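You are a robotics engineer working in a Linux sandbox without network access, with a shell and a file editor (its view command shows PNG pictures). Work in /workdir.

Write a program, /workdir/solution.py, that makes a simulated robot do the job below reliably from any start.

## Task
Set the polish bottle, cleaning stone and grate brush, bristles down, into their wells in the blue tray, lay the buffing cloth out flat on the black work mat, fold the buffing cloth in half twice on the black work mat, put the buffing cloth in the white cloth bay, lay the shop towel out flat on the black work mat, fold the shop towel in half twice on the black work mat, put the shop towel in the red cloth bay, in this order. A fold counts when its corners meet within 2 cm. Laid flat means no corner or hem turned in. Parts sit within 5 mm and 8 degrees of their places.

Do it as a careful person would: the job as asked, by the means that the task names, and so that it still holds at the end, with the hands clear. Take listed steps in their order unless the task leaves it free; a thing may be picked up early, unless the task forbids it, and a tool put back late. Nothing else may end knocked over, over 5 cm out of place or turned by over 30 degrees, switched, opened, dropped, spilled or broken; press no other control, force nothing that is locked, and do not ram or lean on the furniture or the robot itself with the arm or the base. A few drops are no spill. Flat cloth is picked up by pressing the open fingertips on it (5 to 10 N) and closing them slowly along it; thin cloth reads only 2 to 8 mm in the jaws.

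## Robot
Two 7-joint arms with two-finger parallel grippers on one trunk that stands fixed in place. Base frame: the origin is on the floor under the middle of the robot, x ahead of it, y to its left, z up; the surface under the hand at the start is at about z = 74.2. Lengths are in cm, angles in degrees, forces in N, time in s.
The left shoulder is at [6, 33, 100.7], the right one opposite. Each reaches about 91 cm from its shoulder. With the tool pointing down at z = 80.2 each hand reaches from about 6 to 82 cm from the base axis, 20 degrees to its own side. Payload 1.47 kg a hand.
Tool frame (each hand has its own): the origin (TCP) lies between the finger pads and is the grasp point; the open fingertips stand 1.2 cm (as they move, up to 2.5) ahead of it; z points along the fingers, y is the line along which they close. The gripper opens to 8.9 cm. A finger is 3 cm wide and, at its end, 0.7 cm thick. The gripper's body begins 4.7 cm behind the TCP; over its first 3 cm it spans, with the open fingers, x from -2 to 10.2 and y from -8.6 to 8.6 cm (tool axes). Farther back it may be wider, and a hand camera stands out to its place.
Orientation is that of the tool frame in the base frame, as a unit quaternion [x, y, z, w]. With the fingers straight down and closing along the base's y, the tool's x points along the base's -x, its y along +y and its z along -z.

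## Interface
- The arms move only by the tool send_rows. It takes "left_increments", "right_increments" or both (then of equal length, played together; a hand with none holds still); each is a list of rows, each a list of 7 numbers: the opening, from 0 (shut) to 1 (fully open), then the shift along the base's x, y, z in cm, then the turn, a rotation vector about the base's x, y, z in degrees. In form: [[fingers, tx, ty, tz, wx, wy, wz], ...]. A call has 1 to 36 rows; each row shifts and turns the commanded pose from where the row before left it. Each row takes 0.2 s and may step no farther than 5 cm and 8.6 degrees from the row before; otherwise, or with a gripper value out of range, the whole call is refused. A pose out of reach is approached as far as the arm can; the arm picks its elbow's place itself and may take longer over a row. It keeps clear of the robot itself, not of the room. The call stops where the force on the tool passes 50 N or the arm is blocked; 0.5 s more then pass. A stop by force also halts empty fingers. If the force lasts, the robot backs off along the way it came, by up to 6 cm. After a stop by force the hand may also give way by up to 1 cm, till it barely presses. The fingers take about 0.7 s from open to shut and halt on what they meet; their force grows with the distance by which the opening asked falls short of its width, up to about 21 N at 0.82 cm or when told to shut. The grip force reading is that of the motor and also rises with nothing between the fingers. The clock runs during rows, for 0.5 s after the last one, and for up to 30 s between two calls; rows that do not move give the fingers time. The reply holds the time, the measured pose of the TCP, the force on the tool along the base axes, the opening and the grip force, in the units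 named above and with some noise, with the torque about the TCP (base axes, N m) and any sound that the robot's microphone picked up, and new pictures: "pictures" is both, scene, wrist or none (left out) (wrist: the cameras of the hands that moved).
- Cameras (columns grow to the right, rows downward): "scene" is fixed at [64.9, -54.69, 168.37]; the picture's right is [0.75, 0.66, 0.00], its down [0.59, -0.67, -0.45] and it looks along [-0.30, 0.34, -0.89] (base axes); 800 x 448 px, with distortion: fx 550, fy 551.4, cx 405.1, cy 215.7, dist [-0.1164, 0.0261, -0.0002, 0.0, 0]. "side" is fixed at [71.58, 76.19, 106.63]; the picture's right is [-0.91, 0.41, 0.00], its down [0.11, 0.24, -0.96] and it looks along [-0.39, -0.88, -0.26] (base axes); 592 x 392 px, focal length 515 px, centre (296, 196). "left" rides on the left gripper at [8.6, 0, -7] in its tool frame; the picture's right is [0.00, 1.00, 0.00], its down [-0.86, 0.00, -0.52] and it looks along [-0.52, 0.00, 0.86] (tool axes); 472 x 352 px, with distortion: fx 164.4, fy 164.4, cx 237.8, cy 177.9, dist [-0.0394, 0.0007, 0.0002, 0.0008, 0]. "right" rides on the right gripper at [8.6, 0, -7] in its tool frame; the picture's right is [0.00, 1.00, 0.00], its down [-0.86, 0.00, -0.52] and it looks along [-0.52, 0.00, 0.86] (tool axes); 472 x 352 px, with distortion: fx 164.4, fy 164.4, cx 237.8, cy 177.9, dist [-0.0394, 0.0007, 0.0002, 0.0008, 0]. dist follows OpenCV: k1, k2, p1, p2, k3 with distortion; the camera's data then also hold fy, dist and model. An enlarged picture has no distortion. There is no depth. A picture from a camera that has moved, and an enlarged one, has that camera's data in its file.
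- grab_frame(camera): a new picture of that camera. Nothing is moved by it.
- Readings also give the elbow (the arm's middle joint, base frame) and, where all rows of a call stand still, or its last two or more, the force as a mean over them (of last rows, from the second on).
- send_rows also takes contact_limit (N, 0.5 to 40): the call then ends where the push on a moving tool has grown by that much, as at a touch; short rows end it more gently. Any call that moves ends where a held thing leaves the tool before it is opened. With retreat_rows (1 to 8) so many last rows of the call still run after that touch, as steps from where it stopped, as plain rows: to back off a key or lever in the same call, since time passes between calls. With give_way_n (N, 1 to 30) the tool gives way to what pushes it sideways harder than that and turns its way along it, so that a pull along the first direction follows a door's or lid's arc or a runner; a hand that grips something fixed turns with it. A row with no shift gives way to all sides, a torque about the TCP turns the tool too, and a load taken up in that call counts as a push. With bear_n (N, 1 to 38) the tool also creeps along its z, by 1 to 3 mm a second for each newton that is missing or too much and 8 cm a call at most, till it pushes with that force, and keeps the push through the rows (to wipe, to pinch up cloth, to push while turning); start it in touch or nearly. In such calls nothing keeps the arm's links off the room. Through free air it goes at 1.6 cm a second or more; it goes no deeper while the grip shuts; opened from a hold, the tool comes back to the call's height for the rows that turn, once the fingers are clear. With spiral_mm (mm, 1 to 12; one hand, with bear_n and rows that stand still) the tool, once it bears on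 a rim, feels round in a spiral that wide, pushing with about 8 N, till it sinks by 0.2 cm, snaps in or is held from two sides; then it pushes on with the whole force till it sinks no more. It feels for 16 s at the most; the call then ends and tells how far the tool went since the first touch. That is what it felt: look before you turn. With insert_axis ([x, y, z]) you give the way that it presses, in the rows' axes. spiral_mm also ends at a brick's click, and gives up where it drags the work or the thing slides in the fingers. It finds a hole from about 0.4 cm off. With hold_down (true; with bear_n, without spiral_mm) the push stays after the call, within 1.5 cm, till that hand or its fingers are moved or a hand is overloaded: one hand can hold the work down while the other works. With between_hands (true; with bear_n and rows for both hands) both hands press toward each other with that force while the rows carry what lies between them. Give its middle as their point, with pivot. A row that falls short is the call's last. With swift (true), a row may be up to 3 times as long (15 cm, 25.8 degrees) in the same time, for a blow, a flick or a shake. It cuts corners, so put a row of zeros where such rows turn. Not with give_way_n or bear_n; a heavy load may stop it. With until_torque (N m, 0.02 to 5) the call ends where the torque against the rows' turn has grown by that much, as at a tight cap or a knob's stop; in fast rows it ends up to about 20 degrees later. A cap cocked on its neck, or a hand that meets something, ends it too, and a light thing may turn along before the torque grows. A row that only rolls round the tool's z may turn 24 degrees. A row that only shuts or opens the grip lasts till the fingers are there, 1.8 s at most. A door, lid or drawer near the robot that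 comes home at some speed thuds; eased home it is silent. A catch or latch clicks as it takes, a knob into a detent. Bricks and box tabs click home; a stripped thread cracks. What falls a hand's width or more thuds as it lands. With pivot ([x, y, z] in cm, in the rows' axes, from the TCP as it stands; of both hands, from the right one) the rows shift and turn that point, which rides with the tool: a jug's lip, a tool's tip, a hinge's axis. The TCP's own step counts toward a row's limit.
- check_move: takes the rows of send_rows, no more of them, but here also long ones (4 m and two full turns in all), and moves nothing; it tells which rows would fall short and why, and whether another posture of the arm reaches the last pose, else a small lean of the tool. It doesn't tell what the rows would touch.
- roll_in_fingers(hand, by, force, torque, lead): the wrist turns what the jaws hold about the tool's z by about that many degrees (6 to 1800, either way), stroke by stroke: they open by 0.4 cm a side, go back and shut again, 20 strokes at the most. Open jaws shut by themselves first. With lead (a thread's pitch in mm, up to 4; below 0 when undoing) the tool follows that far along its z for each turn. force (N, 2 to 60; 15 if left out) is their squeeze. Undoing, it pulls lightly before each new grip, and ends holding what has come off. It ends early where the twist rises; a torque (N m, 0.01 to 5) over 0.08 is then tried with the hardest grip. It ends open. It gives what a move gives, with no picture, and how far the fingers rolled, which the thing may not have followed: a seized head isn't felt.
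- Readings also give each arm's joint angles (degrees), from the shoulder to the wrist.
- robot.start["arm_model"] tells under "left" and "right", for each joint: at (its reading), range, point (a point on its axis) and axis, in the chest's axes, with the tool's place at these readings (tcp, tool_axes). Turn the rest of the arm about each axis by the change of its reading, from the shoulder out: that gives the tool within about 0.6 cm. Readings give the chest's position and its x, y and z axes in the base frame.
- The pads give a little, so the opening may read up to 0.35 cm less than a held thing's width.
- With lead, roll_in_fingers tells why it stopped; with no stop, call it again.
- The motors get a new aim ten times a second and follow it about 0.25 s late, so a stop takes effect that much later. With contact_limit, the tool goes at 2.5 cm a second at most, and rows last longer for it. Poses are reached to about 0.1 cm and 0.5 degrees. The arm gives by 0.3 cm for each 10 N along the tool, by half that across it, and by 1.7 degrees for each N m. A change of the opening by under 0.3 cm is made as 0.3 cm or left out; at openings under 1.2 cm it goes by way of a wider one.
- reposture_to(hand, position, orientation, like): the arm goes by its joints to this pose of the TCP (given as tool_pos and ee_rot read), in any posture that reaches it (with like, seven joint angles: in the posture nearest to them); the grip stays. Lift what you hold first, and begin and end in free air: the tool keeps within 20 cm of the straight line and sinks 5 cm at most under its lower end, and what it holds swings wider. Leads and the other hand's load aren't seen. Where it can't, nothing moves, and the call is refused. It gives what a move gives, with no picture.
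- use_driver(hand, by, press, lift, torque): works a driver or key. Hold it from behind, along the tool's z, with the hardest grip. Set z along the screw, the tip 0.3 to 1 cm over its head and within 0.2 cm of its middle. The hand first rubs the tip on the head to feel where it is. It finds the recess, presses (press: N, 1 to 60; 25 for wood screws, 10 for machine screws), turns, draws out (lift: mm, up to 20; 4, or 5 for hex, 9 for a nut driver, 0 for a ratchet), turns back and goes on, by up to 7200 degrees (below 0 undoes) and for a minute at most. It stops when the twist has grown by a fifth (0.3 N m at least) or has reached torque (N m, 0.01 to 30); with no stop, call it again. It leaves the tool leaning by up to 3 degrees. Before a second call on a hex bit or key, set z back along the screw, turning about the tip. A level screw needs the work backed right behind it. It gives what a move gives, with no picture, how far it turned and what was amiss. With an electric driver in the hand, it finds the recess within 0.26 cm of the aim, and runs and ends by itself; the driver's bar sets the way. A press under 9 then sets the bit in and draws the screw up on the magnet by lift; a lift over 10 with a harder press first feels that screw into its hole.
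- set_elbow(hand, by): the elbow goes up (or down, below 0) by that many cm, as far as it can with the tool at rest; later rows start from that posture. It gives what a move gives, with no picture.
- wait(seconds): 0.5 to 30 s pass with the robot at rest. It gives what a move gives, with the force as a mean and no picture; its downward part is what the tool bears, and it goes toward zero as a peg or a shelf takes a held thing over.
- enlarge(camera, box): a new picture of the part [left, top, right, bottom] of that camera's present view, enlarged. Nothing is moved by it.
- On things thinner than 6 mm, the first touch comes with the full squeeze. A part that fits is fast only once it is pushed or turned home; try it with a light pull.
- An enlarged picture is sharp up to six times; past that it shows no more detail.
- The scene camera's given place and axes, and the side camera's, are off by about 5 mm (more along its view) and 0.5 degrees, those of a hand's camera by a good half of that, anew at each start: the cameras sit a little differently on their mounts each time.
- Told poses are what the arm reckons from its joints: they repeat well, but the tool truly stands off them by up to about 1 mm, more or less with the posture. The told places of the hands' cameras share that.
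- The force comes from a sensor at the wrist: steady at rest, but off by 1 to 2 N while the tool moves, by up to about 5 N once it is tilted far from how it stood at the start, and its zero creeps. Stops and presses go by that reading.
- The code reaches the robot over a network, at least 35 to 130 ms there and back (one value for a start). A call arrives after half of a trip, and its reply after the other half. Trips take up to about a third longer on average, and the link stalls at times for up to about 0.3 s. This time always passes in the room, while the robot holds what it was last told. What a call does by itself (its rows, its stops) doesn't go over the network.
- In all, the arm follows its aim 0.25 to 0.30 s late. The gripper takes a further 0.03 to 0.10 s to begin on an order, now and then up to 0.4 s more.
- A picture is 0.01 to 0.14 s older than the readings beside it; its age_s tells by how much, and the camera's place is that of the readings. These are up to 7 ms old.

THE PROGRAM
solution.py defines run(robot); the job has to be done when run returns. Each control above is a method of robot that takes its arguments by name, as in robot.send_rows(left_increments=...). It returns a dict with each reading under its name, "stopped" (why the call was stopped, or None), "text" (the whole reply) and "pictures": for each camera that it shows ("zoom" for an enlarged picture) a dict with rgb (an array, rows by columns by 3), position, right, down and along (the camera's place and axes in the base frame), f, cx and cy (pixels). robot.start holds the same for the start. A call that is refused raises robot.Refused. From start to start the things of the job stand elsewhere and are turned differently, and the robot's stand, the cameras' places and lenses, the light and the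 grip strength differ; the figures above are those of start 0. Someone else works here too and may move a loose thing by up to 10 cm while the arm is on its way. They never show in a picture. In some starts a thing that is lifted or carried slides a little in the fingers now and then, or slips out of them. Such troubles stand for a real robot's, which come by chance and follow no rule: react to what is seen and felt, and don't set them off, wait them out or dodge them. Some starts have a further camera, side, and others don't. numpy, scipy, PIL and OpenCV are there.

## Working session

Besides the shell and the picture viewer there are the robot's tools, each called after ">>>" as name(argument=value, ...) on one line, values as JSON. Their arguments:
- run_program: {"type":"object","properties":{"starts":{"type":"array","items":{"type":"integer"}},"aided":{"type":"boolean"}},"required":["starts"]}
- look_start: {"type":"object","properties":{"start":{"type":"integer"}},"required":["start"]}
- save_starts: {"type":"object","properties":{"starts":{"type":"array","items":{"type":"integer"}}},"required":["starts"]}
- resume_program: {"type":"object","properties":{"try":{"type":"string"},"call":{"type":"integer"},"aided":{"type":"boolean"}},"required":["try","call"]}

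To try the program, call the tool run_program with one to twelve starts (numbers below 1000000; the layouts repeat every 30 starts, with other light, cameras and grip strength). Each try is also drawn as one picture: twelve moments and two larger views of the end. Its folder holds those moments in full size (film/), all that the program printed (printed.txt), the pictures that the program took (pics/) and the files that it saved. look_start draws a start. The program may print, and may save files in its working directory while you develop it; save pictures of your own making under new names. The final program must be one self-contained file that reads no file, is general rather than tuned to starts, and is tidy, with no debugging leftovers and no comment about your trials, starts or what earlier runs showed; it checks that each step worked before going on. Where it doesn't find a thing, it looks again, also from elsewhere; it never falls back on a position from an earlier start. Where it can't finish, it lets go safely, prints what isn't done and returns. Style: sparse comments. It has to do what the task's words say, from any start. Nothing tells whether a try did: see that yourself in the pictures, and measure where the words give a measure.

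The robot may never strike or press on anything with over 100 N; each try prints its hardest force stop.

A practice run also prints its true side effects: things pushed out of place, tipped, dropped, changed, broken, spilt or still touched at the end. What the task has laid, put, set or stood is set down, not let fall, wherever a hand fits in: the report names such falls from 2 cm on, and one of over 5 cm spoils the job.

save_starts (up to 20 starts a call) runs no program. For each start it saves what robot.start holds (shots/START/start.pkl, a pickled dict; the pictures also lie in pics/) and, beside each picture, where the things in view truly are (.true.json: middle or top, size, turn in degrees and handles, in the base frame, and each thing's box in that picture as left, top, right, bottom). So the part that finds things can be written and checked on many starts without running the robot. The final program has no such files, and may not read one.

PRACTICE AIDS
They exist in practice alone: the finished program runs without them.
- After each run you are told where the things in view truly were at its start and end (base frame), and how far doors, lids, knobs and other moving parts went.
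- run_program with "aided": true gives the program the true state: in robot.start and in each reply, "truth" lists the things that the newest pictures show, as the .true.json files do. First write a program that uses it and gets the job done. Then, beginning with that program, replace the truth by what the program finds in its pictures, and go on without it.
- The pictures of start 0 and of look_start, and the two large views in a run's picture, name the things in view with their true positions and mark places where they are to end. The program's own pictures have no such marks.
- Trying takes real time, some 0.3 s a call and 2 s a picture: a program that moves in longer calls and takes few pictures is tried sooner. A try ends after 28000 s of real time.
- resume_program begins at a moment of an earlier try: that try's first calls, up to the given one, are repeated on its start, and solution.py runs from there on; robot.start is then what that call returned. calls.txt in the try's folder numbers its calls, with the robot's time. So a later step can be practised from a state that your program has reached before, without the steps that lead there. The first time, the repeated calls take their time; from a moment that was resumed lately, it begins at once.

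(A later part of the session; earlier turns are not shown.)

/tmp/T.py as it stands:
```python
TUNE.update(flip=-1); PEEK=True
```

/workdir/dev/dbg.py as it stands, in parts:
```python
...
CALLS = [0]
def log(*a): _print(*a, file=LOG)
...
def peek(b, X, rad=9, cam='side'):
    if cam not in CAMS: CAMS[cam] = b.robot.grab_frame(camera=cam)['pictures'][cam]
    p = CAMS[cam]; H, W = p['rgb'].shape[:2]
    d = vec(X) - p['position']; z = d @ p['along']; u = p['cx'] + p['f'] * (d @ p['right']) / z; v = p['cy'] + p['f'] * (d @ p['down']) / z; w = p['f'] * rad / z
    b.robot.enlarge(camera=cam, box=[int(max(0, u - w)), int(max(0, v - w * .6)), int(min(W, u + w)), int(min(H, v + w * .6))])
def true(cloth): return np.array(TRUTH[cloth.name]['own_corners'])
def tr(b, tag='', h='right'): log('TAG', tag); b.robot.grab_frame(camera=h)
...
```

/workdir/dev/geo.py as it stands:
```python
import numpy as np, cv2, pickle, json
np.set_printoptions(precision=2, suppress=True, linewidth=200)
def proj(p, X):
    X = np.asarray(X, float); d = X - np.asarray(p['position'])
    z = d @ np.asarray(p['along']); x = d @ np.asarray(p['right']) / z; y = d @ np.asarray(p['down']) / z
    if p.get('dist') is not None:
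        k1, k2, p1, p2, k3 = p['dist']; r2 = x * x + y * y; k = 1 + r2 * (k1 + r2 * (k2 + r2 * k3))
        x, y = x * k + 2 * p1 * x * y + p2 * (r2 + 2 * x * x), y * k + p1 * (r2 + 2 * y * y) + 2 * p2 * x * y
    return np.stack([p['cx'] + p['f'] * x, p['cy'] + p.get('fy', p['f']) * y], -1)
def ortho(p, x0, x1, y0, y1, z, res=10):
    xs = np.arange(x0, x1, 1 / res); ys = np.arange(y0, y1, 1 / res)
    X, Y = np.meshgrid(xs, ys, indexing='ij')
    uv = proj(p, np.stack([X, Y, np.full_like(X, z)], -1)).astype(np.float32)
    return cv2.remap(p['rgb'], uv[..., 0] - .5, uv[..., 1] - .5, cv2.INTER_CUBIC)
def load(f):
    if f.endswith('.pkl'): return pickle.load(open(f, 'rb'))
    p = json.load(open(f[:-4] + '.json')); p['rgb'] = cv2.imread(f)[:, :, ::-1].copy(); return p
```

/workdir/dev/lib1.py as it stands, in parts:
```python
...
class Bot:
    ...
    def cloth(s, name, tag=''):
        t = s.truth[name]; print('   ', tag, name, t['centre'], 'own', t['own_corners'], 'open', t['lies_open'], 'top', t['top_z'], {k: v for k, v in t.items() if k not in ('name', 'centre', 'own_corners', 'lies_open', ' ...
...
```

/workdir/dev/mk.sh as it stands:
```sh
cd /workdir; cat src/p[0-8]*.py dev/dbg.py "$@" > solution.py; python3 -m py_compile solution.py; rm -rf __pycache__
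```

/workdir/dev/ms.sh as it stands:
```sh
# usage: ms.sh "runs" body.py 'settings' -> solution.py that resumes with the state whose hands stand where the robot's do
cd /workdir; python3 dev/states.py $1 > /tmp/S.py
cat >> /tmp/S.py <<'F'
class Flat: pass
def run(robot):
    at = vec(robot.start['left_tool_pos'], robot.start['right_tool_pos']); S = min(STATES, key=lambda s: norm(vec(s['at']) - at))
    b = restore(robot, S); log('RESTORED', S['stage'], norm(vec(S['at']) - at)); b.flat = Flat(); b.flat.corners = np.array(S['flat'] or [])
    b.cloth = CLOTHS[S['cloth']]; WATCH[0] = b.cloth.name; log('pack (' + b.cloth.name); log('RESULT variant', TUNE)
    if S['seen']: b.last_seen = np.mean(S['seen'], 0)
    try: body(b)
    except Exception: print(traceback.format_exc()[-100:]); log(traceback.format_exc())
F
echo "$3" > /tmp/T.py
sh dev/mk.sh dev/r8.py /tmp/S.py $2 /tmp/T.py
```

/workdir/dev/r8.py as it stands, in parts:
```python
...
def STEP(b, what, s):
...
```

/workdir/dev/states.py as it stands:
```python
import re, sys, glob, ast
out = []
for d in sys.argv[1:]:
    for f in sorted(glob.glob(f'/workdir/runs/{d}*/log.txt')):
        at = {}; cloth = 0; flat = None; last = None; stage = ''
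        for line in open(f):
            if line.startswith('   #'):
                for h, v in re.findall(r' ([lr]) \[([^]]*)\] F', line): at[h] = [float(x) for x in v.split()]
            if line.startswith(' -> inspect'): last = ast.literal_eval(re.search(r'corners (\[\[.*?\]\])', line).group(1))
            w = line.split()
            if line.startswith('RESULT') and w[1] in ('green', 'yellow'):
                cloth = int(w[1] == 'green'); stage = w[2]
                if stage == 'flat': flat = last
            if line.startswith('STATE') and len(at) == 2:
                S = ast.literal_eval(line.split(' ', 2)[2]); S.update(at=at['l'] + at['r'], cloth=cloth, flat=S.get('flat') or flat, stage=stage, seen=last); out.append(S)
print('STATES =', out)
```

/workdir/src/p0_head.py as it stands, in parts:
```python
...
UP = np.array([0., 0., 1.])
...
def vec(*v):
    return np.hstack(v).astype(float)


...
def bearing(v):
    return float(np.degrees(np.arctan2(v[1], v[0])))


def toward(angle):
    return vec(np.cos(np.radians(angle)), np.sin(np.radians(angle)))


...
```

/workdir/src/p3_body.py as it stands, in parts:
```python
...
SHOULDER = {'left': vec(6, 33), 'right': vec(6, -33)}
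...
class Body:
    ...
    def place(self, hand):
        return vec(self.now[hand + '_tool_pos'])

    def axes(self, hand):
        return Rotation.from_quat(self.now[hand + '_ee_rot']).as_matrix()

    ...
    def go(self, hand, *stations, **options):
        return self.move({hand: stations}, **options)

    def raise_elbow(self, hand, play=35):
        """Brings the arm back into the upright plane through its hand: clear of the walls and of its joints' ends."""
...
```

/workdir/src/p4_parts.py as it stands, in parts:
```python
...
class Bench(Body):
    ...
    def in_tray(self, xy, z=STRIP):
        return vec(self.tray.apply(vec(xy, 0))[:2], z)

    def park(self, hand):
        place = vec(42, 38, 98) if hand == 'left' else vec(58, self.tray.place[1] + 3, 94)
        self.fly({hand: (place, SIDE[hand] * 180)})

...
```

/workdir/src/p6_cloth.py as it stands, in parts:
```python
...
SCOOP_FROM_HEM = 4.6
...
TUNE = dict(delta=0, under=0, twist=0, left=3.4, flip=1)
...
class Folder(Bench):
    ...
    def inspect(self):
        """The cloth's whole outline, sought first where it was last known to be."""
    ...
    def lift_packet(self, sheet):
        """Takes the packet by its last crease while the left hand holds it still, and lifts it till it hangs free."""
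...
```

```bash
cd /workdir; ls runs/100_*/pics | grep png | tail -14 | tr '\n' ' '; cat dev/pk.py; python3 dev/pk.py 2 600 $(ls runs/100_*/pics/*zoom.png | tail -3)
```

```text
210_right.png 212_left.png 213_right.png 216_right.png 219_right.png 221_right.png 233_right.png 240_right.png 241_scene.png 242_zoom.png 246_right.png 248_right.png 249_zoom.png 250_zoom.png import sys; sys.path.insert(0,'/workdir/dev')
from geo import *
# usage: pk.py cols width files...
cols, w = int(sys.argv[1]), int(sys.argv[2]); ims = []
for f in sys.argv[3:]:
    im = load(f)['rgb'][:, :, ::-1]; im = cv2.resize(im, (w, int(im.shape[0] * w / im.shape[1])), interpolation=cv2.INTER_CUBIC if w > im.shape[1] else cv2.INTER_AREA)
    cv2.putText(im, '/'.join(f.split('/')[-2:])[4:-4], (4, 14), 0, .5, (0, 255, 255), 1); ims.append(im)
h = max(i.shape[0] for i in ims); ims = [np.vstack([i, np.zeros((h - i.shape[0], w, 3), np.uint8)]) for i in ims]
ims += [np.zeros((h, w, 3), np.uint8)] * (-len(ims) % cols)
cv2.imwrite('/workdir/view/m.png', np.vstack([np.hstack(ims[i:i + cols]) for i in range(0, len(ims), cols)]))
```

View /workdir/view/m.png

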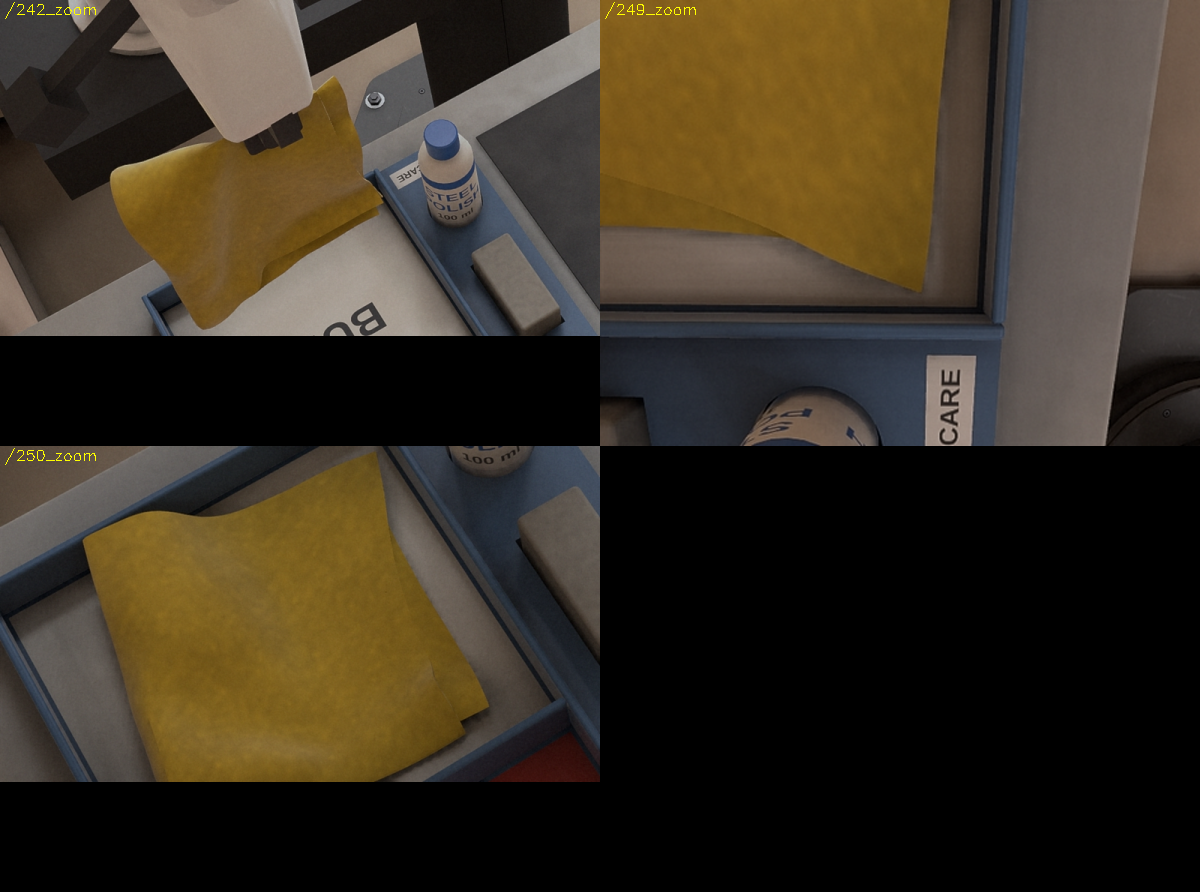

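```bash
cd /workdir; cat > dev/a2.py <<'E'
def body(b):
    self = b
    sheet = b.inspect(); STEP(b, 'fold2', sheet); b.park('left')
    self.lift_packet(sheet)
    side, yaw = np.sign(self.cloth.bay[0]), bearing(self.tray.axes[:, 0]) - 270
    outward, hem = self.tray.axes[:2, :2].T * side
    hem = hem * TUNE['flip']; mid = self.in_tray(self.cloth.bay)[:2]
    bay = mid + hem * (6.5 - SCOOP_FROM_HEM)
    self.go('right', dict(to=vec(max(bay[0], 40), bay[1], 104), yaw=yaw), step=3)
    self.raise_elbow('right', 8)
    b.last_seen = bay; log('RESULT over at', CALLS[0]); log('STATE2', CALLS[0])
    def note(tag='', pic=False):
        tr(b); c = true(b.cloth); p = b.place('right') + b.axes('right')[:, 2] * 2.5
        f = lambda q: f'({(q[:2] - mid) @ outward:.1f},{(q[:2] - mid) @ hem:.1f},{q[2] - 74.4:.1f})'
        log('RESULT', tag, 'tip', f(p), *[f(c[k]) for k in (0, 3, 2, 1)])
        if pic: peek(b, vec(mid, 78), 14, 'scene')
    tilt = side * toward(np.clip(bearing(bay - SHOULDER['right']), -4, 4))
    note('over')
    for n, (s, z, lean, *a) in enumerate(WAY):
        self.go('right', dict(to=vec(bay + outward * s + hem * sum(a), z), yaw=yaw, lean=tilt * lean), step=1.5); note(n, n in PICS)
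    self.go('right', dict(by=vec(-outward * .4, .3), width=2.4, rows=2), dict(by=vec(-outward, 2), rows=3), dict(by=3 * UP), dict(z=92, lean=(0, 0)), may_empty=True)
    note('end', True); STEP(b, 'bay', None)
E
sh dev/ms.sh "099_start18 098_start2" dev/a2.py "WAY=((4, 99, 30), (11.5, 95, 30), (10.5, 91, 30), (7.2, 88.7, 30), (4, 86.5, 30), (1.7, 84.5, 30), (-.5, 82.5, 30), (-2.4, 80.9, 30), (-4.3, 79.4, 30), (-6.2, 77.8, 30)); PICS=(4, 6, 9)"
```

```text
(no output)
```

>>> resume_program(try="099_start18", call=176, aided=true)

```text
start 18: the program ran to its end; ended at 366 s after 48 calls; force stops 0; side effects: none; picture: runs/101_start18/film.png
truly, at the start (base frame, cm): polish bottle middle [60.8, -11.6, 80.1], turned -29.0 degrees; cleaning stone middle [53.4, 3.0, 76.3], turned 70.0 degrees; grate brush middle [44.5, -7.0, 76.1], turned 7.0 degrees; buffing cloth middle [42.0, 32.6, 74.6], its own corners [[31.5, 46.2, 74.1], [33.3, 19.6, 74.1], [51.9, 19.1, 74.1], [51.5, 45.3, 74.1]], 62% lying open; black work mat top [50.6, -1.1, 74.2], turned -90.0 degrees; white cloth bay top [41.6, -35.3, 74.3], turned -90.0 degrees; shop towel middle [68.8, 37.0, 74.9], its own corners [[59.8, 49.4, 74.1], [57.8, 23.4, 74.2], [79.8, 25.5, 74.1], [78.1, 51.2, 74.1]], 60% lying open; red cloth bay top [59.6, -35.3, 74.3], turned -90.0 degrees; care kit tray middle [50.6, -32.1, 75.5], turned -90.0 degrees
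truly, at the end (base frame, cm): polish bottle middle [37.9, -22.5, 80.3], turned -24.0 degrees; cleaning stone middle [46.5, -22.5, 76.5], turned 90.0 degrees; grate brush middle [60.1, -22.6, 76.3], turned -91.0 degrees; buffing cloth middle [40.8, -35.5, 75.0], its own corners [[34.8, -44.3, 75.1], [36.9, -41.8, 75.9], [34.6, -41.8, 75.6], [34.8, -42.5, 75.6]], 27% lying open; black work mat top [50.6, -1.1, 74.2], turned -90.0 degrees; white cloth bay top [41.6, -35.3, 74.3], turned -90.0 degrees; shop towel middle [68.8, 37.0, 74.9], its own corners [[59.8, 49.4, 74.1], [57.8, 23.4, 74.2], [79.8, 25.5, 74.1], [78.1, 51.2, 74.1]], 60% lying open; red cloth bay top [59.6, -35.3, 74.3], turned -90.0 degrees; care kit tray middle [50.6, -32.1, 75.5], turned -90.0 degrees
```

```bash
cd /workdir; grep "RESULT\|PRINT\|Error" runs/101_*/log.txt | cut -c8-170; python3 dev/pk.py 2 560 $(ls runs/101_*/pics/*zoom.png | tail -4)
```

```text
variant {'delta': 0, 'under': 0, 'twist': 0, 'left': 3.4, 'flip': 1}
yellow fold2 #3 c0 [35.8,15.1,74.3] rel [[0.2,-0.4,1.3],[0.0,0.2,1.1],[0.4,-0.3,0.2]] max 1.4 xy 0.6
  seen area 183 sides [14.9 13.7 14.  13.5] gaps [0.5 0.7 1.2 0.4] corners [[34.4,1.8],[49.3,1.0],[49.9,14.7],[35.9,15.2]]
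  hook closed op 0.32 0.0 gf 11.9
yellow scooped #15 c0 [35.8,15.1,74.3] rel [[0.1,-1.3,1.4],[0.0,0.2,1.1],[0.4,-0.2,0.2]] max 1.9 xy 1.5
over at 19
over tip (0.0,1.8,27.1) (-1.1,8.5,14.6) (0.1,6.9,14.6) (0.7,6.2,14.8) (0.9,6.2,17.0)
0 tip (5.2,1.8,22.4) (4.5,7.7,9.6) (5.6,6.3,9.8) (6.4,5.9,10.2) (6.7,5.9,12.5)
1 tip (12.7,1.8,18.4) (13.1,7.9,5.5) (13.8,6.4,5.8) (14.6,5.9,6.2) (14.7,6.0,8.6)
2 tip (11.7,1.9,14.5) (11.5,7.8,1.6) (12.5,6.3,1.9) (13.4,6.0,2.3) (13.5,6.0,4.7)
3 tip (8.5,1.8,12.1) (10.0,7.8,-0.3) (10.4,6.2,-0.3) (11.1,5.6,-0.1) (11.0,5.8,2.3)
4 tip (5.2,1.8,10.0) (9.2,8.0,-0.3) (11.2,5.9,-0.3) (12.6,5.7,-0.3) (11.5,5.9,2.0)
5 tip (2.9,1.9,7.9) (9.2,8.0,-0.3) (11.1,5.9,-0.3) (12.7,5.8,0.1) (11.4,6.1,2.6)
6 tip (0.8,1.9,5.9) (10.8,9.0,1.1) (11.7,7.2,2.0) (12.1,6.5,2.3) (9.6,6.5,3.9)
7 tip (-1.3,1.8,4.4) (7.2,9.1,3.1) (7.5,7.9,3.2) (8.2,7.5,3.4) (6.3,7.2,2.2)
8 tip (-3.0,1.8,2.8) (8.0,9.0,0.9) (8.0,7.4,1.1) (8.3,6.6,1.1) (5.9,6.5,1.4)
9 tip (-5.0,1.8,1.3) (6.7,9.0,0.7) (6.7,7.2,1.2) (6.9,6.5,1.2) (4.5,6.5,1.4)
end tip (-7.6,1.8,15.1) (6.7,9.0,0.7) (6.7,7.2,1.2) (6.9,6.5,1.2) (4.6,6.5,1.5)
yellow bay #48 c0 [34.8,-44.3,75.1] rel [[2.1,2.5,0.8],[-0.2,2.5,0.5],[0.0,1.8,0.5]] max 3.4 xy 3.3
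```

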